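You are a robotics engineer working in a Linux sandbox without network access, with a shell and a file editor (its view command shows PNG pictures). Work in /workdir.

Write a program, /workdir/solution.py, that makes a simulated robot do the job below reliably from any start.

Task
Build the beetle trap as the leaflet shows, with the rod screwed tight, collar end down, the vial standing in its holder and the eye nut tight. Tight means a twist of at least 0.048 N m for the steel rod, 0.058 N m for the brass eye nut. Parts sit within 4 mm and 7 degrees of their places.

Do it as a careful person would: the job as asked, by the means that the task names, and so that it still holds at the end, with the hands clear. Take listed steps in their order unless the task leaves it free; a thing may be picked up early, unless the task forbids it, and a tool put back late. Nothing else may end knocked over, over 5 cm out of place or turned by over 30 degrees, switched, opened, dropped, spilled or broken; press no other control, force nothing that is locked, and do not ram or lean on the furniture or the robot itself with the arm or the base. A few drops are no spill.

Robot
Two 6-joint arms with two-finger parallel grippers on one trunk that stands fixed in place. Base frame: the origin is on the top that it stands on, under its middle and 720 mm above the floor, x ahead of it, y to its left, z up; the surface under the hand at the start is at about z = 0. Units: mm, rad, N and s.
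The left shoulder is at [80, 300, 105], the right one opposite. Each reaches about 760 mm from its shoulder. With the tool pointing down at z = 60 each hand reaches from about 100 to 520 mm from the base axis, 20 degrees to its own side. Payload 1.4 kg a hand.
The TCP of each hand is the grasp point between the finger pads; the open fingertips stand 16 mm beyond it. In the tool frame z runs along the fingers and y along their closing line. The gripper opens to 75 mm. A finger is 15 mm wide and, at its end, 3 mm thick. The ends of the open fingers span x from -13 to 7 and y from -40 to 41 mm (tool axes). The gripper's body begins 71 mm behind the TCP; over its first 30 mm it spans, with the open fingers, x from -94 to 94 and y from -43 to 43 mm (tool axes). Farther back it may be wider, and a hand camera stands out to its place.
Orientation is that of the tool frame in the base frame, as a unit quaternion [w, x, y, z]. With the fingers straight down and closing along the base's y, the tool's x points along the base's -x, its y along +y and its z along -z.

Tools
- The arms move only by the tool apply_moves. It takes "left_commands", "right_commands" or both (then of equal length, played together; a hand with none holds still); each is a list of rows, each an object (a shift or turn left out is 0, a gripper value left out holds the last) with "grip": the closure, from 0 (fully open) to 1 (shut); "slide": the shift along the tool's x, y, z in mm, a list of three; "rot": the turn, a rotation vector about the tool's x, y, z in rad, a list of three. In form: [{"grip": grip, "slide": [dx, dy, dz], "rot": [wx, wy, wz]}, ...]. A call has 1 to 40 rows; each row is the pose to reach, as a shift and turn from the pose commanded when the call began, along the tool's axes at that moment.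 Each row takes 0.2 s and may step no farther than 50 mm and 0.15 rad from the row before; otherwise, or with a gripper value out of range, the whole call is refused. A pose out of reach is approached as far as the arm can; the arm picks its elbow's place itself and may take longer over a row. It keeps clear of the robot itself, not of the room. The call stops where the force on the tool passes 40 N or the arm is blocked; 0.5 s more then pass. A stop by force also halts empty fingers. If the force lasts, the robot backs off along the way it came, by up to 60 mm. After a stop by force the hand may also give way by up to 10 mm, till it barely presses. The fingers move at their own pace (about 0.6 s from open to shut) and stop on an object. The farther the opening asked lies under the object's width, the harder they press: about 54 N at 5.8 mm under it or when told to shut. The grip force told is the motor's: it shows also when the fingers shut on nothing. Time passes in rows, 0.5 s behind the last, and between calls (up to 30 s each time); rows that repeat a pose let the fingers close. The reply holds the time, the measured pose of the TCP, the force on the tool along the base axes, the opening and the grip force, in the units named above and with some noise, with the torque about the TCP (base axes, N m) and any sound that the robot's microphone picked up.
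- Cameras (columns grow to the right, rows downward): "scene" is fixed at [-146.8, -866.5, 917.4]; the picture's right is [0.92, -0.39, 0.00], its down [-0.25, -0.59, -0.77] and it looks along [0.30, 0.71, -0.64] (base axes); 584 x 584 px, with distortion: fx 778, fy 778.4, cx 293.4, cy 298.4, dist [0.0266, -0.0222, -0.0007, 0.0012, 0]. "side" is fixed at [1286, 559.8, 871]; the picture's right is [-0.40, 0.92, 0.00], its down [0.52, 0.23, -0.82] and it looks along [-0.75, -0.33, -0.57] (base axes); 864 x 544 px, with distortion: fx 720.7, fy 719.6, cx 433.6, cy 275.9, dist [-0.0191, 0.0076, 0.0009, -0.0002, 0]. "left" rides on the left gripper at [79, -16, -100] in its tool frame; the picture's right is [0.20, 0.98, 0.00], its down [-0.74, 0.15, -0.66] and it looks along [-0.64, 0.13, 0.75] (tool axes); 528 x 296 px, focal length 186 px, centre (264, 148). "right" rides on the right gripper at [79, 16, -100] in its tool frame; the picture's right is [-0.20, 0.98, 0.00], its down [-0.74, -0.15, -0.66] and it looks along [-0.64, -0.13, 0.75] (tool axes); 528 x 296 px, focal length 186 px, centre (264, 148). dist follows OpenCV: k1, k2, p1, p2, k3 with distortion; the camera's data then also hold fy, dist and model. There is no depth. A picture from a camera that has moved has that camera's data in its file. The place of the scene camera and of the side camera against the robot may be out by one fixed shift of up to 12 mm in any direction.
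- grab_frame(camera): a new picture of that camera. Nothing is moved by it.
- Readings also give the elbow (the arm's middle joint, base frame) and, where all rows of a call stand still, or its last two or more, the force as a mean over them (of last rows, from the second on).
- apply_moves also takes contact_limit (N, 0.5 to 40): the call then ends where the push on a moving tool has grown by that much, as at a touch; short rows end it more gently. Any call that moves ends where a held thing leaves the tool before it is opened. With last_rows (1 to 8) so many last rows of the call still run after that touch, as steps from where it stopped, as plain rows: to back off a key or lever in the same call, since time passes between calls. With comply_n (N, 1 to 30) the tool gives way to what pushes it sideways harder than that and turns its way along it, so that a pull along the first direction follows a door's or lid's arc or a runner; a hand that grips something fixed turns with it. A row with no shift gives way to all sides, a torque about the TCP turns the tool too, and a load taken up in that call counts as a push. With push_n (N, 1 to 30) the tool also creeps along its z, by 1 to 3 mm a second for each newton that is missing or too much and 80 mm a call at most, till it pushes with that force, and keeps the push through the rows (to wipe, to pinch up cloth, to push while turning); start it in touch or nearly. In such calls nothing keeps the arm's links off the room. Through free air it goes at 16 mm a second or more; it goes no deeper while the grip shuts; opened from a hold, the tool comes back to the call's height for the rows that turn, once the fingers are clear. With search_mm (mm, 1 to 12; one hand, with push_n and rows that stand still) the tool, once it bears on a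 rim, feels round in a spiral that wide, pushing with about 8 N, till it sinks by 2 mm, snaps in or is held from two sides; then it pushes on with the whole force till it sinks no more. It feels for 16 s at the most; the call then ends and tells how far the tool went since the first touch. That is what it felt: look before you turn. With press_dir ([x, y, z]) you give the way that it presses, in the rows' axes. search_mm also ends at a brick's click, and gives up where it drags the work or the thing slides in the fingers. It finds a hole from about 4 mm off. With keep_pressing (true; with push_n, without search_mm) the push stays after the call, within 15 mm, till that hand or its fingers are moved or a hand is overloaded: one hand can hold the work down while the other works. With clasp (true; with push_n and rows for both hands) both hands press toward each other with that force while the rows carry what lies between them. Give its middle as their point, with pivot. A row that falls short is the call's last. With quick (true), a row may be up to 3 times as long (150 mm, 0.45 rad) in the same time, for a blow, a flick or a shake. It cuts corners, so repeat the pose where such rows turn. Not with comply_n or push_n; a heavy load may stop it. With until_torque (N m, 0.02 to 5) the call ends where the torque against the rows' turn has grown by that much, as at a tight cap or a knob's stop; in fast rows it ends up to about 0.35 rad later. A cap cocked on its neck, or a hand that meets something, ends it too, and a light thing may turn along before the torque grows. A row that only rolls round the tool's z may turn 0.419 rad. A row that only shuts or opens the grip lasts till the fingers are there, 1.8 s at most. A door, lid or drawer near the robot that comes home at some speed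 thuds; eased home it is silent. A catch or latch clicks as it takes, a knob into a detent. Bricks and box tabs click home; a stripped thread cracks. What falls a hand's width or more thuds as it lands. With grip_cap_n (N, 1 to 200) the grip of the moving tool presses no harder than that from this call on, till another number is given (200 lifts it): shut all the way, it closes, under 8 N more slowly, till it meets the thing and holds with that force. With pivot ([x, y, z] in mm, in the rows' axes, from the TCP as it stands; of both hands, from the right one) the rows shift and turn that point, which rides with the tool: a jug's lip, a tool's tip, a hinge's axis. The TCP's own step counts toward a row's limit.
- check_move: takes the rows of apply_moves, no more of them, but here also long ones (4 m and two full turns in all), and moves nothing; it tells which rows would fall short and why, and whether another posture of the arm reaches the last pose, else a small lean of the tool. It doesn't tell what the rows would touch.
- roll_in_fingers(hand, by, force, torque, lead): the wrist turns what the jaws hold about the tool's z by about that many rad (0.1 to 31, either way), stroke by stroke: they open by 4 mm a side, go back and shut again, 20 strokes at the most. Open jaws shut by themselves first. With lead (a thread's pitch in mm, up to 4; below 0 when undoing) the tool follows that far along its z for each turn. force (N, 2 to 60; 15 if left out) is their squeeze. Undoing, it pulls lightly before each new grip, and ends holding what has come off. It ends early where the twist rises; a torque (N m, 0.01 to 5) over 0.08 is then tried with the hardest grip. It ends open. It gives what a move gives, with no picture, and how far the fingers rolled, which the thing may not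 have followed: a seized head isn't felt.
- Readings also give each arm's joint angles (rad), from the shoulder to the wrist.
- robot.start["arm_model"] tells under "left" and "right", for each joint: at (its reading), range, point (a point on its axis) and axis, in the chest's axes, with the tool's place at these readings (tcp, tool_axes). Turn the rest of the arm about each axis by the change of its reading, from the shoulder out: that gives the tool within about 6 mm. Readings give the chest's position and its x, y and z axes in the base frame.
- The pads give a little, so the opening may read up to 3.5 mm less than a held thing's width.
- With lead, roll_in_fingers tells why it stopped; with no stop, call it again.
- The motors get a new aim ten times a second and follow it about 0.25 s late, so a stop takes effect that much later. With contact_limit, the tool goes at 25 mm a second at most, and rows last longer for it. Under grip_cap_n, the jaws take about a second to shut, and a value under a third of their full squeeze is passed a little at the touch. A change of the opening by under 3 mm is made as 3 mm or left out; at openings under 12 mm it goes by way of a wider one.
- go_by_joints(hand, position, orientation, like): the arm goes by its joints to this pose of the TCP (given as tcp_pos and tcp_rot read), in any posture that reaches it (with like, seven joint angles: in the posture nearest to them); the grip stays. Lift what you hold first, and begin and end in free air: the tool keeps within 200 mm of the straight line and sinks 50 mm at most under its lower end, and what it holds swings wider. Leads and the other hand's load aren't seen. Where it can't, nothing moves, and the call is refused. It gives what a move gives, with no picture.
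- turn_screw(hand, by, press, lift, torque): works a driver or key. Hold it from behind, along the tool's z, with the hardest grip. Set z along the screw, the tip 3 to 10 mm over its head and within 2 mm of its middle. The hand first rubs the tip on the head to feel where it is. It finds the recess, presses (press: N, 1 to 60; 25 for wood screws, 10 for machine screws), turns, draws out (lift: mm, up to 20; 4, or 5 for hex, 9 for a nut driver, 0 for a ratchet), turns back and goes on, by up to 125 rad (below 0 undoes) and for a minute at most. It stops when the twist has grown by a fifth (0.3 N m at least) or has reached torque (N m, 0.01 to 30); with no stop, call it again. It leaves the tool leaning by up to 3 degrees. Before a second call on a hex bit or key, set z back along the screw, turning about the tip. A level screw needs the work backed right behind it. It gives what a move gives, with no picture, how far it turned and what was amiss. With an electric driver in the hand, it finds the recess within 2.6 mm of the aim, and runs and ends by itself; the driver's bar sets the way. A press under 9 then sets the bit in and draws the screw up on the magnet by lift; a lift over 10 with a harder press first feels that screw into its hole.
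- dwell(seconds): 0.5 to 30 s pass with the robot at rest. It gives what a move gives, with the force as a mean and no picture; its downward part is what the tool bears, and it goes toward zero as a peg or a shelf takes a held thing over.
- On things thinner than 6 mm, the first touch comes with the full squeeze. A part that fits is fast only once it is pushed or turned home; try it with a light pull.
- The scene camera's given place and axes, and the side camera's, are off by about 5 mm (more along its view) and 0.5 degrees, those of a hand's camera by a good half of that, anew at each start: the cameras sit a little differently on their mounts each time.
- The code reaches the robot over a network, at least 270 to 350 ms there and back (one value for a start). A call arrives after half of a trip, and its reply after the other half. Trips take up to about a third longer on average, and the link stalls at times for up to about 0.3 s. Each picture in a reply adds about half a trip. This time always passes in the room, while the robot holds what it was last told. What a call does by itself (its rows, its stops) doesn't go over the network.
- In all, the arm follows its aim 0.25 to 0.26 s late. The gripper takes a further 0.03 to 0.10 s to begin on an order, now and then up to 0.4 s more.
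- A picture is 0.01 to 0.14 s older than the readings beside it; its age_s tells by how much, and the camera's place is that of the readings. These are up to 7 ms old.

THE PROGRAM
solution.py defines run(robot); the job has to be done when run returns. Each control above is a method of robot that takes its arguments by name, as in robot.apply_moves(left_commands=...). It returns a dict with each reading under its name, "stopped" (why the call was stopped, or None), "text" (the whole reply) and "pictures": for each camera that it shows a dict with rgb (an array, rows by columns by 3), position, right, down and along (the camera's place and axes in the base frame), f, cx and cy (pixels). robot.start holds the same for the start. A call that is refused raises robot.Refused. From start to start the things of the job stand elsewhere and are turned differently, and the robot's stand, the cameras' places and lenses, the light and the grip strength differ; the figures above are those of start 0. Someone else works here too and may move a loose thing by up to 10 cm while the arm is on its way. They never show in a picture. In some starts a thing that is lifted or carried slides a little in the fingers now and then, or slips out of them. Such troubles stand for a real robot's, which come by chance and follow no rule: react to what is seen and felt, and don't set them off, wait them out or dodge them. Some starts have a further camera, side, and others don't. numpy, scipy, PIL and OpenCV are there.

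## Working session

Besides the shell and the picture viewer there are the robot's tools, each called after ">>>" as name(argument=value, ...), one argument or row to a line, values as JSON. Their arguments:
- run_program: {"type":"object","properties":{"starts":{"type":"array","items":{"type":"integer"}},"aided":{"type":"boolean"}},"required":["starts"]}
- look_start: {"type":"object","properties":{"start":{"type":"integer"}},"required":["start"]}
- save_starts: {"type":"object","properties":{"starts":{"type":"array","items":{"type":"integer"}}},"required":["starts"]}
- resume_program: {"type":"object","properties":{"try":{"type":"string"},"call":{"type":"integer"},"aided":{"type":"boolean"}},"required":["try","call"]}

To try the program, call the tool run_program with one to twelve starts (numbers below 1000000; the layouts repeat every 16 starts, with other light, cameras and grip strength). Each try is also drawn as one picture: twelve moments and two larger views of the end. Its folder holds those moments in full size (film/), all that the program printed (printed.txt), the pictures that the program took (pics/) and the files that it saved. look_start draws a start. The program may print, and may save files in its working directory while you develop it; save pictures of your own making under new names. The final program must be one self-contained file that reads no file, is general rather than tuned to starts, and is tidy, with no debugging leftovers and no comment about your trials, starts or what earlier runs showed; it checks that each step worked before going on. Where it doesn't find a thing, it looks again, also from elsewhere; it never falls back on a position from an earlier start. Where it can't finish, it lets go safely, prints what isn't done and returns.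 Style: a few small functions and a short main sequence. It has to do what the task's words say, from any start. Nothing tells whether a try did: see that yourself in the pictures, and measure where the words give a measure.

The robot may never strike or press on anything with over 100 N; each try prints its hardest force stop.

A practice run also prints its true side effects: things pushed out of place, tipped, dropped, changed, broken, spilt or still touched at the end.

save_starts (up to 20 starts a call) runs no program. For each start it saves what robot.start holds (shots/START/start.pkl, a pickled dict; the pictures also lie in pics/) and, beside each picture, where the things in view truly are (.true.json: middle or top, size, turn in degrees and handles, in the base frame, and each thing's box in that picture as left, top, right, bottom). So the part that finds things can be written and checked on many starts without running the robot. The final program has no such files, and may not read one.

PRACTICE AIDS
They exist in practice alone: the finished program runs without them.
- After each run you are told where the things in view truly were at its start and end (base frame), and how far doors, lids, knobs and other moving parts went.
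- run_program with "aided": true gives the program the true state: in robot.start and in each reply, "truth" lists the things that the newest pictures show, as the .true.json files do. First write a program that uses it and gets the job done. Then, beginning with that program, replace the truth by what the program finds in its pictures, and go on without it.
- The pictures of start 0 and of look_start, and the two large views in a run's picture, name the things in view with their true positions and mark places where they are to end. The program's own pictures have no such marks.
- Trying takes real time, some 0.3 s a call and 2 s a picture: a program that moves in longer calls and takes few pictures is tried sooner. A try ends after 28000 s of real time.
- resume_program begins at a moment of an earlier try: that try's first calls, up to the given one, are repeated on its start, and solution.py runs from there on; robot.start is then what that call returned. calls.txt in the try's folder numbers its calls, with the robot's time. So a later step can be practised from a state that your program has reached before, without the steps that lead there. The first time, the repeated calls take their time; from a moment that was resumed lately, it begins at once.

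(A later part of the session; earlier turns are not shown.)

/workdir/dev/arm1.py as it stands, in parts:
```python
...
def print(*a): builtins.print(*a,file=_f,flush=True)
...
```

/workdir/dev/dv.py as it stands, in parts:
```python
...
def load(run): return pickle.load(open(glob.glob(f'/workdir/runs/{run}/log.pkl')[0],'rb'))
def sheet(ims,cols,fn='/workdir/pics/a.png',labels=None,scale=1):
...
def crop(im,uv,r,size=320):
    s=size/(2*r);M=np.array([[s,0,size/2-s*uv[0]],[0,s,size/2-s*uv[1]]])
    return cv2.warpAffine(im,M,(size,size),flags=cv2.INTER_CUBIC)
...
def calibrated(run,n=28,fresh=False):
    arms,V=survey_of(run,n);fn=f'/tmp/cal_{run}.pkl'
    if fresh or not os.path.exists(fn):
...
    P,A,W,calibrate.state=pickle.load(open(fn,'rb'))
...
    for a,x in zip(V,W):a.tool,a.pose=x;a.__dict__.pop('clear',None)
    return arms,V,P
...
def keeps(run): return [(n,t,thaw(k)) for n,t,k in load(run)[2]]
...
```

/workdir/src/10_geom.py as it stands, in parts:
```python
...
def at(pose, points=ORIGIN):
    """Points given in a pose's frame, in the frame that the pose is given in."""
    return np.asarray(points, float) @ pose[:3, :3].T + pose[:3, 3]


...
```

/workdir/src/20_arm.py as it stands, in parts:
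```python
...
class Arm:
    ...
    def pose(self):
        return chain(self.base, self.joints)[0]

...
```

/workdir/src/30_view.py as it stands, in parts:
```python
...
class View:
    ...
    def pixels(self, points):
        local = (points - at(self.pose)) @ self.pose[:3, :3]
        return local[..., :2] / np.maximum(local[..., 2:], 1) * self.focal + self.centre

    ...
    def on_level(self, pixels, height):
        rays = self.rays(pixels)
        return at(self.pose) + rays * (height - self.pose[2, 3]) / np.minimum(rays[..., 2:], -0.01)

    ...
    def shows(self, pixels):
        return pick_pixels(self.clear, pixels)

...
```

```bash
cd /workdir && cat mk py dev/hook.py dev/dry.py dev/dv.py dev/e5.py dev/e6.py dev/e7.py
```

```text
#!/bin/bash
# mk [experiment.py] [try call]
cd /workdir
{ for f in src/*.py; do cat $f; echo; echo; done; [ -n "$1" ] && [ "$1" != - ] && cat dev/$1; echo; if [ -n "$2" ]; then echo "REPLAY=('$2',$3)"; else echo REPLAY=None; fi; cat dev/hook.py; } > solution.py
python3 -m py_compile solution.py
#!/bin/bash
OMP_NUM_THREADS=1 OPENBLAS_NUM_THREADS=1 PYTHONPATH=/workdir/dev:$PYTHONPATH exec python3 "$@"


# ---- development wrapper
import pickle as _pk, time as _tm, traceback as _tb
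np.set_printoptions(precision=2, suppress=True, linewidth=200)
_out = open('out.txt', 'w') if __name__ != 'offline' else None
_LOG = []
_KEEP = []
def note(*a): print(f'[{len(_LOG)}]', *a, file=_out, flush=True)
def keep(tag, **k): _KEEP.append((len(_LOG), tag, _freeze(k)))
def _freeze(o):
    if isinstance(o, dict): return {k: _freeze(v) for k, v in o.items()}
    if type(o) in (list, tuple): return [_freeze(v) for v in o]
    if type(o).__name__ == 'View': return {'__view__': {k: v for k, v in o.__dict__.items() if k in ('rgb', 'pose', 'tool', 'joints', 'opening', 'side', 'focal', 'centre', 'mount')}}
    if type(o).__name__ == 'Arm': return {'__arm__': {k: _freeze(v) for k, v in o.__dict__.items() if k not in ('robot', 'reply', 'other', 'table')}}
    if type(o).__name__ == 'Part': return {'__part__': {k: (v.name if k == 'kind' else _freeze(v)) for k, v in o.__dict__.items()}}
    if isinstance(o, np.ndarray) and o.size < 1000: return o.copy()
    return o
def truth(name):
    return [t for t in _TRUTH[0] if t['name'].endswith(name)]
def tshow(name): return [(t['centre'], t.get('yaw'), t.get('tilt')) for t in truth(name)]
_TRUTH = [[]]
class _Proxy:
    def __init__(s, r):
        s._r = r; s.start = r.start; s.Refused = r.Refused; s._old = []
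        if REPLAY:
            s.start, s._old, _ = _pk.load(open(f'/workdir/runs/{REPLAY[0]}/log.pkl', 'rb')); s._old = s._old[:REPLAY[1]]
        _TRUTH[0] = s.start.get('truth', [])
    def _call(s, n, k):
        if len(_LOG) >= len(s._old): return getattr(s._r, n)(**k)
        m, _, d = s._old[len(_LOG)]
        assert m == n, ('replay differs', len(_LOG), m, n)
        if 'refused' in d: raise s.Refused(d['refused'])
        return d
    def __getattr__(s, n):
        def f(**k):
            try: d = s._call(n, k)
            except s.Refused as e:
                _LOG.append((n, k, {'refused': str(e)})); note('REFUSED', n, e); raise
            _LOG.append((n, k, d)); _TRUTH[0] = d.get('truth') or _TRUTH[0]
            ex = {a: b for a, b in d.items() if b and not a.startswith(('left_', 'right_', 'chest', 'left joints', 'right joints')) and a not in ('text', 't', 'truth', 'pictures', 'taken') and 'mean' not in a}
            if ex and n != 'check_move': note('  reply', n, d.get('t'), ex)
            return d
        return f
_run = run
def run(robot):
    t0 = _tm.time(); c0 = _tm.process_time()
    robot = _Proxy(robot)
    try: _run(robot)
    except Exception: note(_tb.format_exc()); raise
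    finally:
        note('real', round(_tm.time() - t0), 'cpu', round(_tm.process_time() - c0))
        _pk.dump((robot.start, _LOG, _KEEP), open('log.pkl', 'wb'))
"""dry run of solution.py: replay, then ideal kinematics with stale pictures"""
import sys,pickle,numpy as np
G={'__name__':'offline'};exec(compile(open('/workdir/solution.py').read(),'/workdir/solution.py','exec'),G)
if len(sys.argv)>2: G['REPLAY']=(sys.argv[1],int(sys.argv[2]))
from types import SimpleNamespace
g=SimpleNamespace(**G)
class Ideal:
    class Refused(Exception):pass
    def __init__(s):
        s.start,L,_=pickle.load(open(f'/workdir/runs/{g.REPLAY[0]}/log.pkl','rb'))
        s.d=dict([d for n,k,d in L[:g.REPLAY[1]] if 'left_tcp_pos' in d][-1]);s.arms={h:g.Arm(SimpleNamespace(start=s.d),h) for h in('left','right')}
    def put(s,h,p):
        a=s.arms[h];q=g.descend(g.frame(a.foot),p,a.motors)[0];k=a.side
        s.d[h+'_joint angles']=[-k*q[0],q[1],0,q[2]+np.pi/2,q[3],k*q[4]+np.pi/2,-k*q[5]];s.d[h+'_tcp_pos']=g.at(p).tolist();a.read(s.d)
    def apply_moves(s,**k):
        if len(sys.argv)>3: raise SystemExit
        for h,a in s.arms.items():
            b=a.told
            for r in k.get(h+'_commands',[]):
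                s.put(h,b@g.frame(r.get('slide',g.ORIGIN),g.turn(r.get('rot',g.ORIGIN))))
                if 'grip' in r:s.d[h+'_opening']=75*(1-r['grip'])
        return dict(s.d)
    def go_by_joints(s,**k): return dict(s.d)
    dwell=check_move=go_by_joints
    def grab_frame(s,camera):
        if len(sys.argv)>3: raise SystemExit
        return {'pictures':s.start['pictures']}
G['_run'](G['_Proxy'](Ideal()))
"""dev helpers: load sources offline, load logs"""
import glob,pickle,time,sys,os
__name__0=__name__
def source(upto='99'):
    return ''.join(open(f).read()+'\n\n' for f in sorted(glob.glob('/workdir/src/*.py')) if os.path.basename(f)[:2]<=upto)
import numpy as np, cv2
np.set_printoptions(precision=2,suppress=True,linewidth=200)
for _f in sorted(glob.glob('/workdir/src/*.py')): exec(compile(open(_f).read(),_f,'exec'),globals())
def note(*a): print(*a)
def keep(*a,**k): pass
def load(run): return pickle.load(open(glob.glob(f'/workdir/runs/{run}/log.pkl')[0],'rb'))
def sheet(ims,cols,fn='/workdir/pics/a.png',labels=None,scale=1):
    if scale!=1: ims=[cv2.resize(np.ascontiguousarray(i),None,fx=scale,fy=scale,interpolation=cv2.INTER_AREA if scale<1 else cv2.INTER_CUBIC) for i in ims]
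    h=max(i.shape[0] for i in ims);w=max(i.shape[1] for i in ims)
    W=np.zeros(((len(ims)+cols-1)//cols*h,cols*w,3),np.uint8)
    for k,i in enumerate(ims):
        i=np.ascontiguousarray(i).copy()
        if i.ndim==2:i=np.dstack([i]*3)
        if labels: cv2.putText(i,str(labels[k]),(3,14),0,.45,(0,0,0),3);cv2.putText(i,str(labels[k]),(3,14),0,.45,(255,255,0),1)
        W[k//cols*h:k//cols*h+i.shape[0],k%cols*w:k%cols*w+i.shape[1]]=i
    cv2.imwrite(fn,W[...,::-1])
def crop(im,uv,r,size=320):
    s=size/(2*r);M=np.array([[s,0,size/2-s*uv[0]],[0,s,size/2-s*uv[1]]])
    return cv2.warpAffine(im,M,(size,size),flags=cv2.INTER_CUBIC)
class Fake:
    class Refused(Exception): pass
    def __init__(s,start): s.start=start
def survey_of(run,n=None):
    start,L,K=load(run);arms=[Arm(Fake(start),h) for h in('left','right')];V=[]
    for i,(name,k,d) in enumerate(L):
        if name=='grab_frame' and k['camera'] in('left','right'):
            v=View(d['pictures'][k['camera']],arms[k['camera']=='right']);v.truth=d.get('truth');v.call=i;V.append(v)
            if len(V)==n:break
        elif 'left_tcp_pos' in d:
            for a in arms:a.read(d)
    return arms,V
KINDS={k.name:k for k in (CUP,ROD,STRAINER,SPACER,FUNNEL,HOLDER,VIAL,ROOF,NUT)}
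def tkind(t): return next((k for n,k in KINDS.items() if t['name'].endswith(n)),None)
def tpose(t):
    R=turn(Z*DEG*t['yaw'])@turn(X*DEG*t['tilt']*(-1 if tkind(t) is ROD else 1));return frame(np.array(t['centre'])-R@tkind(t).middle,R)
def draw(v,items,size=300,others=(),r=None,m=None,flip=True):
    uv=np.concatenate([v.pixels(sketch(k,p,v,others)[0]) for k,p in items])
    if not len(uv): return np.zeros((size,size,3),'u1')
    if m is None: m=(uv.max(0)+uv.min(0))/2
    r=r or np.ptp(uv,axis=0).max()/2+6;im=crop(v.rgb,m,r,size)
    im=(255*(im/255.)**.7).astype('u1')
    for q in (uv-m)*size/2/r+size/2: cv2.circle(im,(int(q[0]*8),int(q[1]*8)),7,(0,255,255),-1,cv2.LINE_AA,3)
    return im[::-1,::-1] if flip else im
def calibrated(run,n=28,fresh=False):
    arms,V=survey_of(run,n);fn=f'/tmp/cal_{run}.pkl'
    if fresh or not os.path.exists(fn):
        P=calibrate(arms,V);pickle.dump((P,[(a.offsets,a.mount,a.foot) for a in arms],[(v.tool,v.pose) for v in V],calibrate.state),open(fn,'wb'))
    P,A,W,calibrate.state=pickle.load(open(fn,'rb'))
    for a,x in zip(arms,A):a.offsets,a.mount,a.foot=x
    for a,x in zip(V,W):a.tool,a.pose=x;a.__dict__.pop('clear',None)
    return arms,V,P
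def thaw(o):
    if isinstance(o,dict):
        if '__view__' in o: v=View.__new__(View);v.__dict__.update(o['__view__']);return v
        return {k:thaw(v) for k,v in o.items()}
    if isinstance(o,list): return [thaw(v) for v in o]
    return o
def keeps(run): return [(n,t,thaw(k)) for n,t,k in load(run)[2]]
def dims(make,a,groups,blurs=(2,1.5,1,1,.7,.7),pri=1.):
    """groups: list of [pose, views, doubt, others]; fits the dimensions a of make(a)"""
    from scipy.spatial import cKDTree
    a=np.array(a,float);a0=a.copy()
    for blur in blurs:
        S=make(a);H=np.eye(len(a))/pri**2;g=H@(a0-a);alt=[make(a+e*.1) for e in np.eye(len(a))]
        for G in groups:
            pose,V,doubt,oth=G;G[0]=pose=fit(S,pose,V,doubt,(blur,blur),oth)[0];A=[];B=[];D=[]
            for v in V:
                P,T,_=sketch(S,pose,v,oth)
                if not len(P):continue
                d,w,J=v.edges(P,T,blur);w=np.sqrt(w)[:,None];col=[];eye=at(inv(pose),at(v.pose))
                for s in [S]+alt:
                    Q,U=s.lines(eye,.3);Q=at(pose,Q);U=unit(U@pose[:3,:3].T);i=cKDTree(Q).query(P)[1];e=Q[i]-P;col.append(((e-U[i]*(e*U[i]).sum(1)[:,None])*J).sum(1))
                A.append((np.array(col[1:])-col[0]).T/.1*w);B.append(np.c_[J,np.cross(P-at(pose,S.middle),J)]*w);D.append(d*w[:,0])
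            A,B,D=map(np.concatenate,(A,B,D));K=A.T@B@inv(B.T@B+np.diag(np.array(doubt,float)**-2*.1));H=H+A.T@A-K@B.T@A;g=g+A.T@D-K@B.T@D
        a=a+np.linalg.solve(H,g)
    return a
SURVEY = [(0, 270, 150, 0, 10, 0, 75), (0, 270, 150, 0, 10, -65, 75), (0, 240, 150, 0, 10, -118, 0),
          (-10, 350, 140, -10, 15, -45, 0),(-10, 350, 140, -10, 15, 50, 0),
          (-40, 280, 150, -40, 10, 115, 0), (-45, 280, 150, -45, 10, 60, 0), (-60, 230, 150, -60, 10, 0, 0), (-55, 240, 150, -55, 10, -70, 75),
          (-40, 400, 110, -40, 32, 0, 75), (-45, 360, 270, -45, 42, 0, 75), (-40, 380, 240, -85, 60, 0, 40), (-25, 400, 230, 10, 60, 0, 40),
          (0, 280, 230, 0, 32, 0, 75)]
def go(a,pose,**k):
    q=a.solve(pose)
    if q is None: raise Trouble(f'reach {at(pose)}')
    a.play(a.glide(a.wanted,q),**k);a.get_in_step()
def reach(a,pose,n=2,**k):
    a.move(pose,**k)
    for _ in range(n):
        e=gap(a.pose,pose)
        if norm(e[:3])<.7:break
        a.move(nudged(a.goal,e*.7))
    note('reach err',gap(a.pose,pose)/[1,1,1,DEG,DEG,DEG])
def tp(k,i=0):
    t=truth(k.name)[i];R=turn(Z*DEG*t['yaw'])@turn(X*DEG*t['tilt']);return frame(np.array(t['centre'])-R@k.middle,R)
def st(a,tag): note(tag,at(a.pose),'lag',gap(a.pose,a.goal)/[1,1,1,DEG,DEG,DEG],'F',a.force,'T',a.reply[a.name+'_wrist_torque'],'open',a.opening,a.reply[a.name+'_grasp_force'])
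def survey(robot):
    arms=[Arm(robot,'left'),Arm(robot,'right')];V=[]
    for a in arms[::-1]:
        a.get_in_step();s=a.side
        for az,r,z,yaw,pitch,roll,o in SURVEY:
            go(a,frame(a.foot+heading(az*s*DEG)*r+Z*z,aim(yaw*s*DEG,pitch*DEG,roll*s*DEG)),opening=o);V.append(a.look())
    calibrate(arms,V);return arms,V
def snap(tag,*arms):
    V=[a.look() for a in arms];keep(tag,v=V);len(_LOG)<71 and arms[0].robot.grab_frame(camera='scene');note(tag,'rod',tshow('rod'),'cup',tshow('cup'));return V
def run(robot):
    rod,cup=tp(ROD)@frame(248*Z,turn(X*np.pi)),tp(CUP)
    (L,R),V=survey(robot)
    g=frame(at(rod,[0,0,135])+Z*2,aim(0,-15*DEG))
    go(L,shifted(g,Z*45),opening=30);snap('over rod',L)
    reach(L,g,step=10);snap('at rod',L);L.grip(0,40);st(L,'gripped');hold=inv(L.pose)@rod
    L.move(shifted(g,Z*45),step=10);L.move(frame(at(g)+Z*170-X*20,aim(0,15*DEG)));snap('lifted',L)
    yaw=bearing(at(cup)-L.foot);ry=bearing(at(cup)-R.foot)
    T=frame(ORIGIN,aim(yaw,75*DEG));T=shifted(T,at(cup)+Z*75-at(T@hold))
    W=frame(at(cup)+Z*70+heading(ry)*20+heading(ry-np.pi/2)*92,aim(ry,15*DEG))
    note('clear',apart(arm_balls(L,L.solve(shifted(T,-Z*60)),7),arm_balls(R,R.solve(W),0)).min())
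    go(L,T);go(R,W,opening=0);snap('over cup',L,R)
    reach(L,shifted(T,-Z*48),step=10);st(L,'near');snap('near boss',L,R)
    for k in range(6):
        L.move(shifted(L.goal,-Z*2),step=1);st(L,'down');snap('down',R)
SURVEY = [(0, 270, 150, 0, 10, 0, 75), (0, 270, 150, 0, 10, -65, 75), (0, 240, 150, 0, 10, -118, 0),
          (-10, 350, 140, -10, 15, -45, 0),(-10, 350, 140, -10, 15, 50, 0),
          (-40, 280, 150, -40, 10, 115, 0), (-45, 280, 150, -45, 10, 60, 0), (-60, 230, 150, -60, 10, 0, 0), (-55, 240, 150, -55, 10, -70, 75),
          (-40, 400, 110, -40, 32, 0, 75), (-45, 360, 270, -45, 42, 0, 75), (-40, 380, 240, -85, 60, 0, 40), (-25, 400, 230, 10, 60, 0, 40),
          (0, 280, 230, 0, 32, 0, 75)]
def go(a,pose,**k):
    q=a.solve(pose)
    if q is None: raise Trouble(f'reach {at(pose)}')
    a.play(a.glide(a.wanted,q),**k);a.get_in_step()
def reach(a,pose,n=2,**k):
    a.move(pose,**k)
    for _ in range(n):
        e=gap(a.pose,pose)
        if norm(e[:3])<.7:break
        a.move(nudged(a.goal,e*.7))
    note('reach err',gap(a.pose,pose)/[1,1,1,DEG,DEG,DEG])
def tp(k,i=0):
    t=truth(k.name)[i];R=turn(Z*DEG*t['yaw'])@turn(X*DEG*t['tilt']);return frame(np.array(t['centre'])-R@k.middle,R)
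def st(a,tag): note(tag,at(a.pose),'lag',gap(a.pose,a.goal)/[1,1,1,DEG,DEG,DEG],'F',a.force,'T',a.reply[a.name+'_wrist_torque'],'open',a.opening,a.reply[a.name+'_grasp_force'])
def survey(robot):
    arms=[Arm(robot,'left'),Arm(robot,'right')];V=[]
    for a in arms[::-1]:
        a.get_in_step();s=a.side
        for az,r,z,yaw,pitch,roll,o in SURVEY:
            go(a,frame(a.foot+heading(az*s*DEG)*r+Z*z,aim(yaw*s*DEG,pitch*DEG,roll*s*DEG)),opening=o);V.append(a.look())
    calibrate(arms,V);return arms,V
def snap(tag,*arms):
    V=[a.look() for a in arms];keep(tag,v=V);len(_LOG)<71 and arms[0].robot.grab_frame(camera='scene');note(tag,'rod',tshow('rod'),'cup',tshow('cup'));return V
def run(robot):
    rod,cup=tp(ROD)@frame(248*Z,turn(X*np.pi)),tp(CUP)
    (L,R),V=survey(robot)
    g=frame(at(rod,[0,0,135])+Z*2,aim(0,-15*DEG))
    go(L,shifted(g,Z*45),opening=30);snap('over rod',L)
    reach(L,g,step=10);snap('at rod',L);L.grip(0,40);st(L,'gripped');hold=inv(L.pose)@rod
    L.move(shifted(g,Z*45),step=10);L.move(frame(at(g)+Z*170-X*20,aim(0,15*DEG)));snap('lifted',L)
    yaw=bearing(at(cup)-L.foot);ry=bearing(at(cup)-R.foot)
    T=frame(ORIGIN,aim(yaw,75*DEG));T=shifted(T,at(cup)+Z*75-at(T@hold))
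    W=frame(at(cup)+Z*70+heading(ry)*20+heading(ry-np.pi/2)*92,aim(ry,15*DEG))
    note('clear',apart(arm_balls(L,L.solve(shifted(T,-Z*60)),7),arm_balls(R,R.solve(W),0)).min())
    go(L,T);go(R,W,opening=0);snap('over cup',L,R)
    reach(L,shifted(T,-Z*48),step=10);st(L,'near');snap('near boss',L,R)
    for k in range(3):
        L.move(shifted(L.goal,-Z*2),step=1);st(L,'down');snap('down',R)
    d=robot.apply_moves(left_commands=[{}]*3,push_n=3,search_mm=4,press_dir=(-Z@L.pose[:3,:3]).tolist());L.read(d);st(L,'search');snap('search',R)
    R.move(shifted(R.goal,Z*80-Y*80));go(R,frame(R.foot+X*380+Z*270,aim(0,42*DEG)))
    q=R.wanted
    for k in list(range(0,30))+list(range(30,-20,-1)):
        R.play([q+k*.001]);keep('ramp',cmd=descend(frame(R.foot),R.sent,R.motors)[0],q=R.motors,F=np.r_[R.force,R.reply['right_wrist_torque']])
SURVEY = [(0, 270, 150, 0, 10, 0, 75), (0, 270, 150, 0, 10, -65, 75), (0, 240, 150, 0, 10, -118, 0),
          (-10, 350, 140, -10, 15, -45, 0),(-10, 350, 140, -10, 15, 50, 0),
          (-40, 280, 150, -40, 10, 115, 0), (-45, 280, 150, -45, 10, 60, 0), (-60, 230, 150, -60, 10, 0, 0), (-55, 240, 150, -55, 10, -70, 75),
          (-40, 400, 110, -40, 32, 0, 75), (-45, 360, 270, -45, 42, 0, 75), (-40, 380, 240, -85, 60, 0, 40), (-25, 400, 230, 10, 60, 0, 40),
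          (0, 280, 230, 0, 32, 0, 75)]
def go(a,pose,**k):
    q=a.solve(pose)
    if q is None: raise Trouble(f'reach {at(pose)}')
    a.play(a.glide(a.wanted,q),**k);a.get_in_step()
def reach(a,pose,n=2,**k):
    a.move(pose,**k)
    for _ in range(n):
        e=gap(a.pose,pose)
        if norm(e[:3])<.7:break
        a.move(nudged(a.goal,e*.7))
    note('reach err',gap(a.pose,pose)/[1,1,1,DEG,DEG,DEG])
def tp(k,i=0):
    t=truth(k.name)[i];R=turn(Z*DEG*t['yaw'])@turn(X*DEG*t['tilt']);return frame(np.array(t['centre'])-R@k.middle,R)
def st(a,tag): note(tag,at(a.pose),'lag',gap(a.pose,a.goal)/[1,1,1,DEG,DEG,DEG],'F',a.force,'T',a.reply[a.name+'_wrist_torque'],'open',a.opening,a.reply[a.name+'_grasp_force'])
def survey(robot):
    arms=[Arm(robot,'left'),Arm(robot,'right')];V=[]
    for a in arms[::-1]:
        a.get_in_step();s=a.side
        for az,r,z,yaw,pitch,roll,o in SURVEY:
            go(a,frame(a.foot+heading(az*s*DEG)*r+Z*z,aim(yaw*s*DEG,pitch*DEG,roll*s*DEG)),opening=o);V.append(a.look())
    calibrate(arms,V);return arms,V
def snap(tag,*arms):
    V=[a.look() for a in arms];keep(tag,v=V);len(_LOG)<71 and arms[0].robot.grab_frame(camera='scene');note(tag,'rod',tshow('rod'),'cup',tshow('cup'));return V
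def run(robot):
    rod,cup=tp(ROD)@frame(248*Z,turn(X*np.pi)),tp(CUP)
    (L,R),V=survey(robot)
    g=frame(at(rod,[0,0,135])+Z*2,aim(0,-15*DEG))
    go(L,shifted(g,Z*45),opening=30);snap('over rod',L)
    reach(L,g,step=10);snap('at rod',L);L.grip(0,40);st(L,'gripped');hold=inv(L.pose)@rod
    L.move(shifted(g,Z*45),step=10);L.move(frame(at(g)+Z*170-X*20,aim(0,15*DEG)));snap('lifted',L)
    yaw=bearing(at(cup)-L.foot);ry=bearing(at(cup)-R.foot)
    T=frame(ORIGIN,aim(yaw,75*DEG));T=shifted(T,at(cup)+Z*75-at(T@hold))
    W=frame(at(cup)+Z*70+heading(ry)*20+heading(ry-np.pi/2)*92,aim(ry,15*DEG))
    note('clear',apart(arm_balls(L,L.solve(shifted(T,-Z*60)),7),arm_balls(R,R.solve(W),0)).min())
    go(L,T);go(R,W,opening=0);snap('over cup',L,R)
    reach(L,shifted(T,-Z*48),step=10);st(L,'near');snap('near boss',L,R)
    for k in range(3):
        L.move(shifted(L.goal,-Z*2),step=1);st(L,'down');snap('down',R)
    d=robot.apply_moves(left_commands=[{}]*3,push_n=3,search_mm=4,press_dir=(-Z@L.pose[:3,:3]).tolist());L.read(d);st(L,'search');snap('search',R)
    for a in (L,R): a.read(d);a.sent=a.told;a.in_step=False
    def info(tag):
        v=R.look();keep(tag,v=v);c=fit(CUP,tp(CUP),[v],[5,5,.5,.005,.005,1])[0];note(tag,tshow('rod'),tshow('cup'),at(c));return c
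    L.get_in_step();c=info('in')
    def Q(y): return swung(shifted(T,at(c)+Z*4-at(T@hold)),Z*y*DEG,at(c))
    L.move(Q(0));st(L,'centred');info('c')
    L.follow([Q(y) for y in np.arange(0,57,7)]);st(L,'back');info('back')
    L.follow([Q(y) for y in np.arange(56,-57,-7)]);st(L,'fwd');info('fwd')
    L.grip(14);info('released')
    def P(y,z=145): return frame(at(c)+Z*z,aim(yaw+y*DEG,75*DEG))
    for n in range(8):
        L.follow([P(y) for y in np.arange(-56,57,7)]);L.grip(0,20);st(L,'gripped');info('a')
        if L.opening<3:return
        L.follow([P(y) for y in np.arange(56,-57,-7)]);st(L,'turned');L.grip(25);c=info('b')
```

View /workdir/start0/pics/000_scene.png

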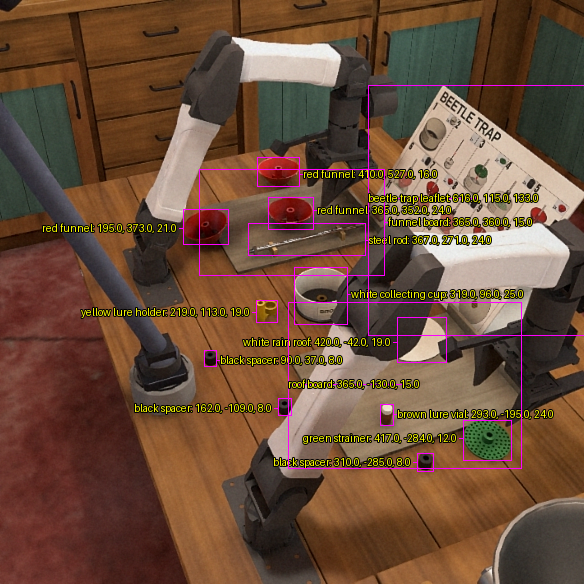

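```bash
cd /workdir && cat dev/pics.py; tail -22 runs/009_start1/out.txt | cut -c1-220; sed -n 56,84p runs/009_start1/calls.txt | cut -c1-100; ./py dev/pics.py 009_start1 60 82
```

```text
"""pics.py run first last [cams] [scale] [cols]"""
from dv import *
run,a,b=sys.argv[1],int(sys.argv[2]),int(sys.argv[3]);cams=sys.argv[4] if len(sys.argv)>4 else 'left,right'
I=[(n,k['camera'],d['pictures'][k['camera']]['rgb']) for n,(m,k,d) in enumerate(load(run)[1],1) if m=='grab_frame' and a<=n<=b and k['camera'] in cams]
sheet([i[::-1,::-1] if c in('left','right') else i for n,c,i in I],int(sys.argv[6]) if len(sys.argv)>6 else 3,labels=[f'{n} {c}' for n,c,i in I],scale=float(sys.argv[5]) if len(sys.argv)>5 else 1)
[64] reach err [0.02 0.21 0.77 0.03 0.23 0.08]
[66] at rod rod [([367.0, 171.0, 24.0], -90.0, 90)] cup [([360.0, 29.0, 25.0], 40.0, 0)]
[67] gripped [378.11 170.56  25.34] lag [ 1.85 -1.32 -1.9  -0.12  0.37  0.11] F [-3.9  1.   0.1] T [0.01, -0.06, 0.0] open 6.8 47.4
[71] lifted rod [([346.0, 174.0, 186.0], -98.0, 61)] cup [([360.0, 29.0, 25.0], 40.0, 0)]
[71] clear 33.371024620606995
[75] over cup rod [([357.0, 34.0, 188.0], -146.0, 2)] cup [([360.0, 29.0, 25.0], 40.0, 0)]
[78] reach err [ 1.74  0.61  3.84 -0.33 -0.48  0.34]
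[78] near [356.61  28.98 158.27] lag [ 4.66 -2.27  8.55 -1.34 -1.49  0.09] F [-2.   0.4 -1.2] T [0.03, 0.04, 0.04] open 6.8 47.3
[80] near boss rod [([357.0, 28.0, 146.0], -147.0, 1)] cup [([360.0, 29.0, 25.0], 40.0, 0)]
[81] down [357.54  28.14 157.25] lag [ 3.73 -1.42  7.57 -1.2  -1.34  0.09] F [-0.2 -0.1  0.6] T [0.05, 0.04, -0.02] open 6.8 47.8
[82] down rod [([358.0, 27.0, 146.0], -147.0, 1)] cup [([360.0, 29.0, 25.0], 40.0, 0)]
[83] down [357.09  28.57 155.76] lag [ 4.17 -1.85  7.06 -1.09 -1.22  0.1 ] F [-0.3  0.1 -0.6] T [0.07, 0.02, 0.05] open 6.8 46.9
[84] down rod [([357.0, 27.0, 144.0], -147.0, 1)] cup [([360.0, 29.0, 25.0], 40.0, 0)]
[85] down [357.33  28.49 155.66] lag [ 3.93 -1.77  5.17 -1.06 -1.2   0.09] F [-1.3 -0.1  1.2] T [0.1, 0.14, 0.08] open 6.8 46.9
[86] down rod [([358.0, 27.0, 144.0], -147.0, 1)] cup [([360.0, 29.0, 25.0], 40.0, 0)]
[87] down [358.07  27.81 155.64] lag [ 3.19 -1.08  3.19 -0.65 -0.76  0.1 ] F [-0.5 -0.5  0.7] T [0.1, 0.12, 0.04] open 6.8 47.8
[88] down rod [([358.0, 26.0, 144.0], -147.0, 0)] cup [([360.0, 29.0, 25.0], 40.0, 0)]
[89] down [358.39  27.51 155.52] lag [ 2.86 -0.78  1.31 -0.37 -0.45  0.1 ] F [0.  0.4 1.3] T [0.09, 0.1, 0.03] open 6.8 48.2
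[90] down rod [([359.0, 26.0, 144.0], -147.0, 0)] cup [([360.0, 29.0, 25.0], 40.0, 0)]
[91] down [358.58  27.44 155.12] lag [ 2.68 -0.71 -0.28 -0.1  -0.16  0.1 ] F [-1.8  1.6  4.7] T [0.17, 0.17, 0.07] open 6.8 47.2
[92] down rod [([359.0, 26.0, 144.0], -147.0, 1)] cup [([360.0, 29.0, 25.0], 40.0, 0)]
[92] real 41 cpu 8
56 86.0 s grab_frame
57 88.1 s apply_moves
58 88.4 s grab_frame
59 97.7 s apply_moves
60 98.2 s grab_frame
61 98.7 s grab_frame
62 100.8 s apply_moves
63 101.8 s apply_moves
64 102.9 s apply_moves
65 103.3 s grab_frame
66 103.8 s grab_frame
67 105.9 s apply_moves
68 107.8 s apply_moves
69 109.7 s apply_moves
70 110.1 s grab_frame
71 110.6 s grab_frame
72 120.3 s apply_moves
73 123.2 s apply_moves
74 123.6 s grab_frame
75 124.1 s grab_frame
76 126.2 s apply_moves
77 127.2 s apply_moves
78 128.3 s apply_moves
79 128.7 s grab_frame
80 129.2 s grab_frame
81 130.9 s apply_moves
82 131.3 s grab_frame
83 132.9 s apply_moves
84 133.4 s grab_frame
```

View /workdir/pics/a.png

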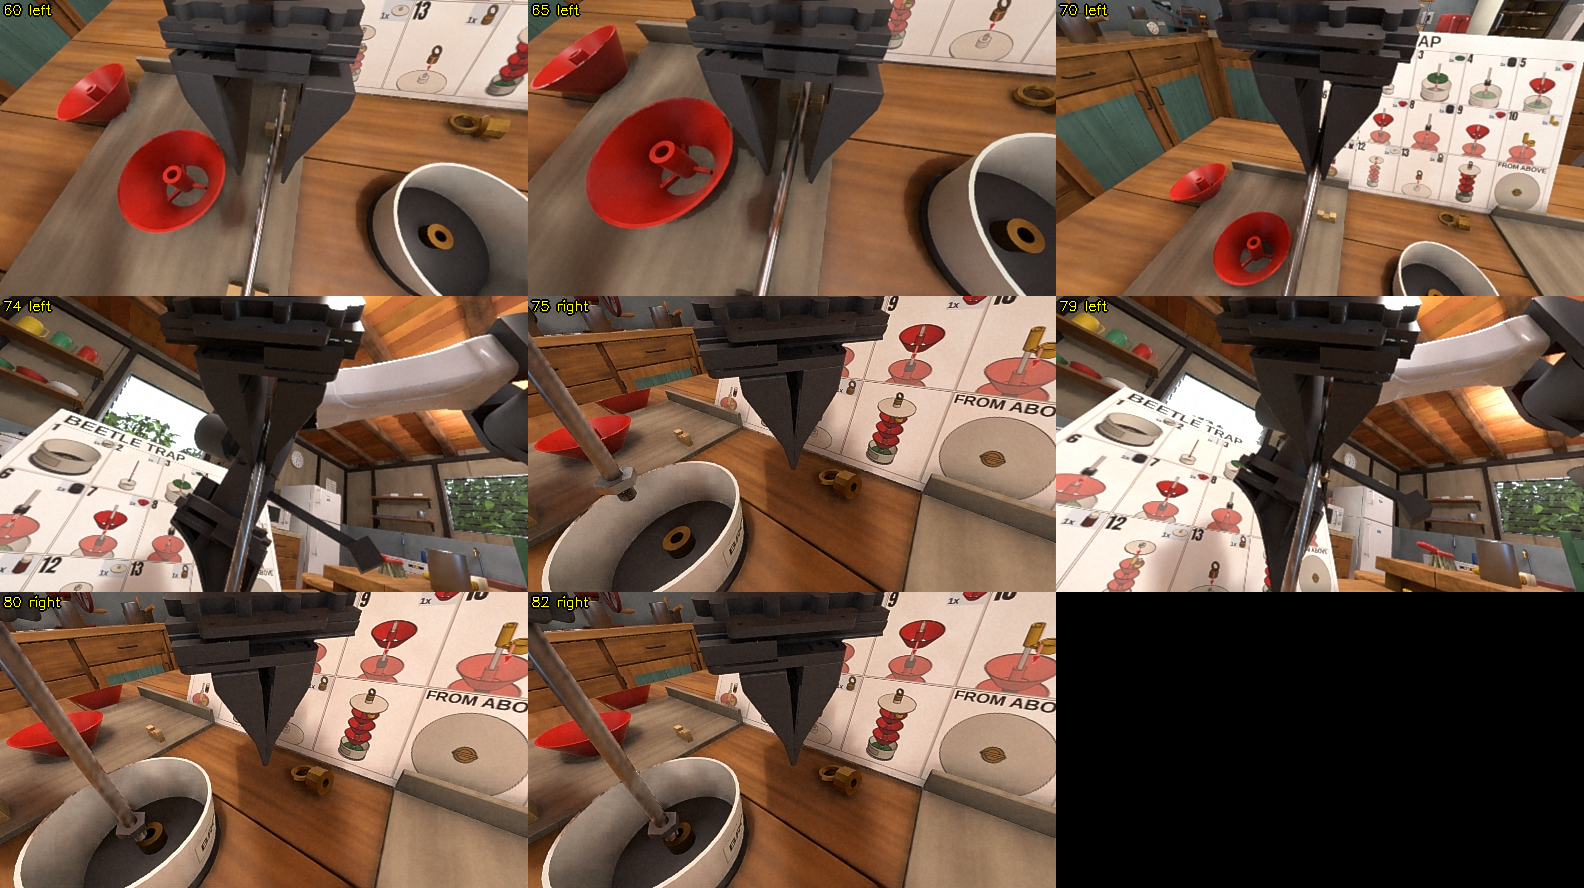

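```bash
cd /workdir && ./py - <<'E'
from dv import *
L=load('009_start1')[1]
g=lambda n:list(L[n-1][2]['pictures'].values())[0]['rgb'][::-1,::-1].copy()
gam=lambda im:(255*(im/255.)**.6).astype('u1')
sheet([gam(crop(g(75),(90,190),30,400)),gam(crop(g(80),(143,238),30,400)),gam(crop(g(60),(283,105),25,400)),gam(crop(g(65),(278,95),25,400))],4)
E
```

```text
(no output)
```

View /workdir/pics/a.png

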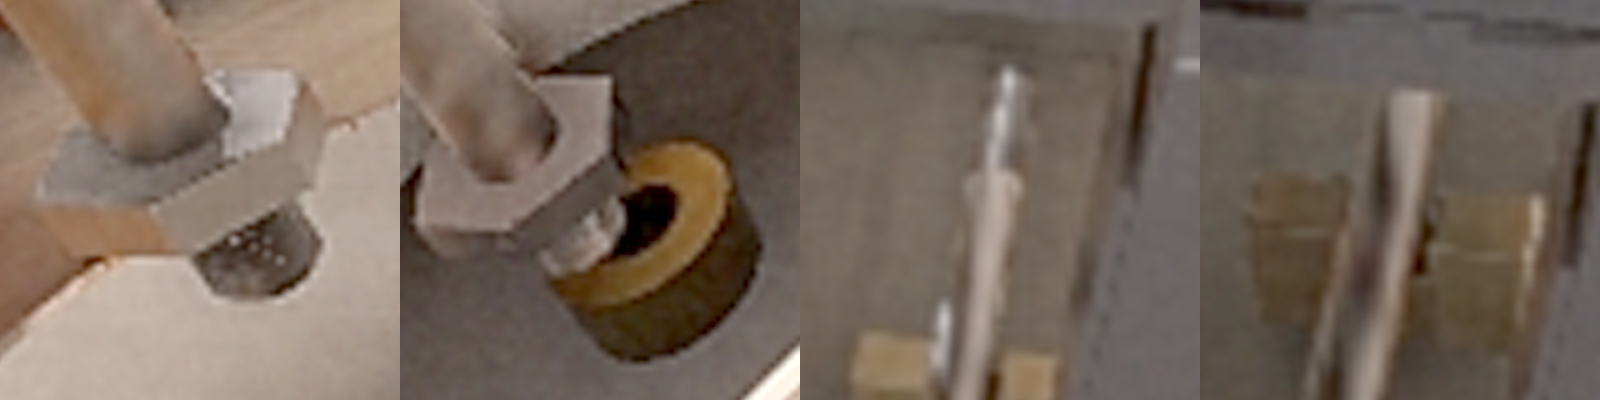

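```bash
cd /workdir && ./py - <<'E'
from dv import *
K=keeps('009_start1')
print([(n,t) for n,t,k in K])
v=K[0][2]['v'][0]
for u in [(1010,65),(995,175),(990,215),(975,340)]:
    p=np.array([283+(u[0]-1000)/8,105+(u[1]-200)/8]);p=np.array([527,295])-p
    print(v.on_level(p,24),norm(v.on_level(p,24)-at(v.pose)))
ims=[]
for s in range(0,12,2):
    arms,V,P=calibrated(f'007_start{s}')
    t=[t for v in V for t in v.truth if t['name'].endswith('rod')][0];c=np.array(t['centre'])+X*115
    W=sorted([v for v in V if v.shows(v.pixels(c))],key=lambda v:((c-at(v.pose))@v.pose[:3,2]))[:2]
    for v in W: ims.append((255*(crop(v.rgb,v.pixels(c),22,260)/255.)**.7).astype('u1')[::-1,::-1])
sheet(ims,6)
E
```

```text
[(60, 'over rod'), (65, 'at rod'), (70, 'lifted'), (75, 'over cup'), (80, 'near boss'), (82, 'down'), (84, 'down'), (86, 'down'), (88, 'down'), (90, 'down'), (92, 'down')]
[492.09 172.58  24.  ] 233.1895225734083
[471.09 171.72  24.  ] 218.93782196961135
[463.89 171.36  24.  ] 214.3070847397427
[442.76 170.23  24.  ] 201.57590315509097
```

View /workdir/pics/a.png

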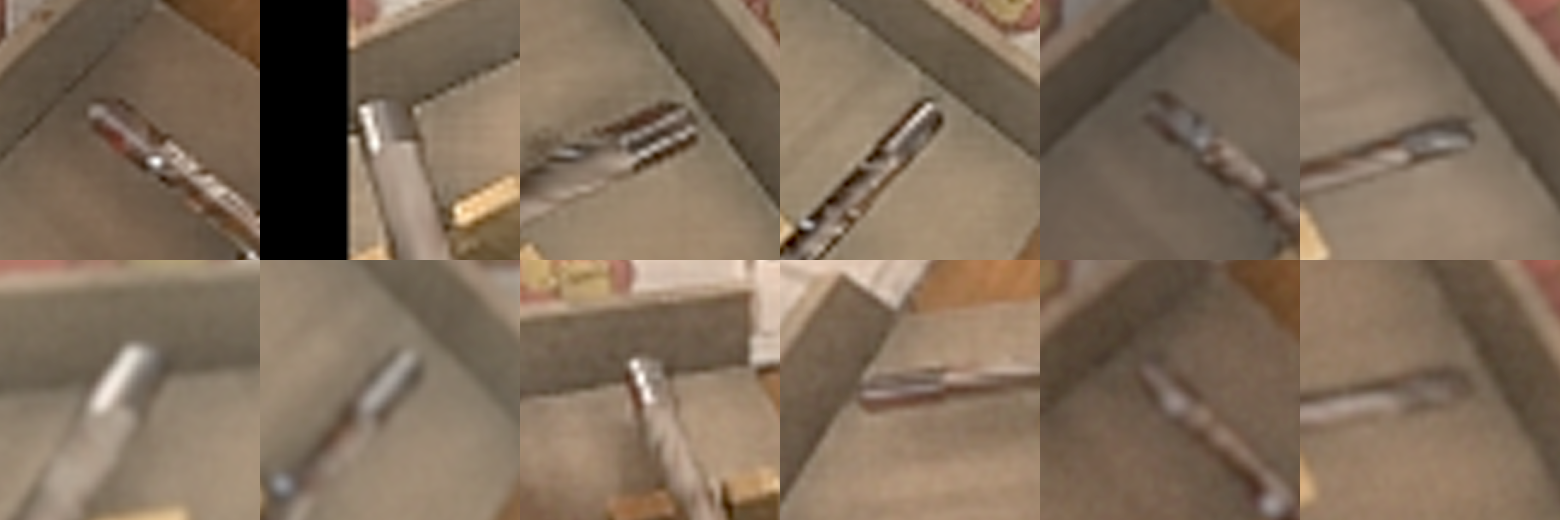

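```bash
cd /workdir && ./py - <<'E'
from dv import *
K=[k for n,t,k in keeps('010_start1') if t=='ramp']
c=np.array([k['cmd'] for k in K]);q=np.array([k['q'] for k in K]);c0=c[0]
W=np.full((500,1500,3),255,'u1')
for j in range(6):
    for arr,col in((c,(0,0,255)),(q,(255,0,0))):
        P=np.c_[j%3*500+10+np.arange(len(c))*6,j//3*250+150-(arr[:,j]-c0[j])*4000].astype('i4');cv2.polylines(W,[P],False,col,1)
sheet([W],1)
E
cat dev/e3.py | head -40
```

```text
def go(robot):
    A=Arm(robot,'right');B=Arm(robot,'left')
    c=np.array([310,0,270.])
    for a in (A,B):
        s=SIDE[a.h];a.sync([330,300*s,150.],aim(0,5))
        for g in (0,.25,.5,.75,1):
            a.move(grip=g);a.pic(tag='grip')
        a.move(grip=.5)
    azb=azim('left',c)
    B.jmove(c-rv(Z*rad(azb))@X*95+Z*35,aim(azb,42))
    A.jmove(c,aim(azim('right',c),38))
    B.pic(tag='other');A.pic(tag='other');A.pic('scene');A.pic('side')
    q0=ik('right',A.cp,A.cR)[0]
    def jp(dqs): A.path([fk('right',q0+d)[:2] for d in dqs])
    one=np.ones(6)
    for rep in range(2):
      for sg in (1,-1):
        jp([one*sg*.015*k for k in (1,2,3,2,1,0,0,0)]);A.pic(tag=f'all{sg}')
    for j in range(6):
        e=np.eye(6)[j]
        for sg in (1,-1):
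            jp([e*sg*.02*k for k in (1,2,3,2,1,0,0,0)]);A.pic(tag=f'j{j}{sg}')
    for amp,hold in ((.012,1),(.012,2),(.02,1),(-.02,1)):
        sgn=np.array([1,1,-1,1,-1,1])
        jp([sgn*amp*(-1)**k*(1-k/8) for k in range(9) for _ in range(hold)]);A.pic(tag=f'dither{amp},{hold}')
    for ax in (X,Y,Z):
        for k in (1,2,3,4,5,6,5,4,3,2,1,0):
            A.move(c+ax*k)
    robot.dwell(seconds=3);A.pic(tag='dwell')
    for z in (40,0,-40):
        B.move(c-rv(Z*rad(azb))@X*110+Z*z,aim(azb,45),grip=0);B.pic(tag='other')
    B.move(c-rv(Z*rad(azb))@X*160+Z*60,aim(azb-15,55),grip=0);B.pic(tag='other')
```

View /workdir/pics/a.png

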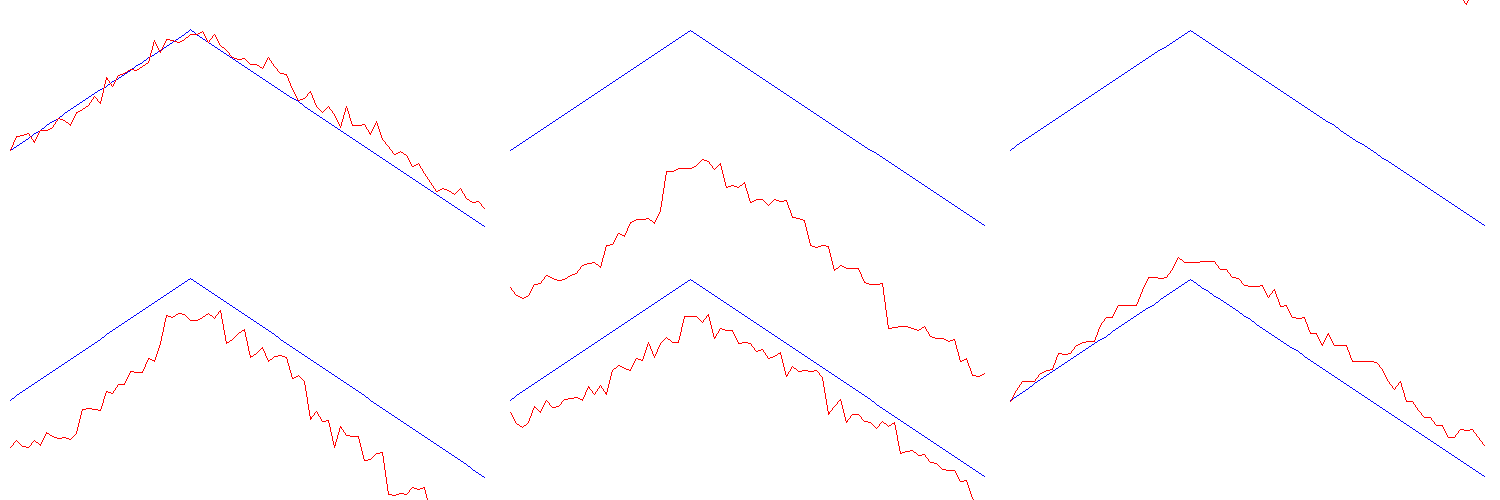

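```bash
cd /workdir && ./py - <<'E'
from dv import *
L=load('010_start1')[1]
for n,k,d in L[-75:-55]:
    print(d['t'],d['left_tcp_pos'],d['right_tcp_pos'],d['right_joint angles'])
E
```

```text
160.1 [360.4, 21.6, 151.3] [432.0, -298.5, 264.3] [0.005, -0.019, 0.0, 1.405, 1.026, 1.564, -0.045]
161.2 [360.4, 21.6, 151.3] [431.5, -298.0, 262.7] [0.007, -0.017, 0.0, 1.407, 1.03, 1.56, -0.044]
162.2 [360.4, 21.6, 151.3] [431.5, -298.0, 262.9] [0.007, -0.017, 0.0, 1.407, 1.028, 1.562, -0.044]
163.3 [360.4, 21.6, 151.3] [431.5, -297.0, 263.0] [0.009, -0.017, 0.0, 1.408, 1.028, 1.562, -0.04]
164.4 [360.4, 21.6, 151.3] [431.5, -296.8, 262.9] [0.009, -0.017, 0.0, 1.408, 1.028, 1.56, -0.04]
165.6 [360.4, 21.6, 151.3] [431.3, -297.2, 261.0] [0.007, -0.017, 0.0, 1.412, 1.028, 1.56, -0.04]
166.7 [360.4, 21.6, 151.3] [431.1, -295.9, 260.8] [0.01, -0.017, 0.0, 1.412, 1.03, 1.56, -0.038]
167.7 [360.3, 21.5, 151.3] [430.3, -295.7, 259.8] [0.012, -0.014, 0.0, 1.41, 1.035, 1.56, -0.037]
168.8 [360.4, 21.6, 151.3] [430.2, -294.8, 259.4] [0.012, -0.014, 0.0, 1.41, 1.035, 1.557, -0.037]
169.9 [360.4, 21.6, 151.3] [430.3, -294.3, 259.4] [0.014, -0.014, 0.0, 1.41, 1.035, 1.559, -0.037]
171.0 [360.4, 21.6, 151.3] [429.9, -294.4, 258.9] [0.012, -0.014, 0.0, 1.414, 1.035, 1.557, -0.033]
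172.2 [360.4, 21.5, 151.3] [429.9, -292.2, 257.0] [0.019, -0.009, 0.0, 1.412, 1.04, 1.559, -0.031]
173.3 [360.4, 21.6, 151.3] [429.8, -292.1, 256.3] [0.017, -0.009, 0.0, 1.414, 1.04, 1.553, -0.031]
174.4 [360.4, 21.5, 151.3] [429.6, -290.7, 254.9] [0.019, -0.007, 0.0, 1.414, 1.042, 1.552, -0.028]
175.5 [360.4, 21.6, 151.3] [429.5, -290.7, 255.0] [0.019, -0.007, 0.0, 1.415, 1.042, 1.553, -0.028]
176.6 [360.4, 21.5, 151.3] [429.2, -290.4, 253.1] [0.021, -0.003, 0.0, 1.415, 1.044, 1.553, -0.028]
177.7 [360.4, 21.6, 151.3] [429.3, -290.0, 252.7] [0.021, -0.003, 0.0, 1.415, 1.044, 1.55, -0.028]
178.8 [360.4, 21.6, 151.3] [429.3, -289.5, 252.8] [0.023, -0.003, 0.0, 1.415, 1.044, 1.55, -0.024]
179.9 [360.4, 21.6, 151.3] [428.1, -288.3, 250.9] [0.023, -0.002, 0.0, 1.419, 1.047, 1.546, -0.021]
181.1 [360.4, 21.6, 151.3] [427.9, -286.9, 251.0] [0.028, -0.003, 0.0, 1.421, 1.047, 1.55, -0.021]
```

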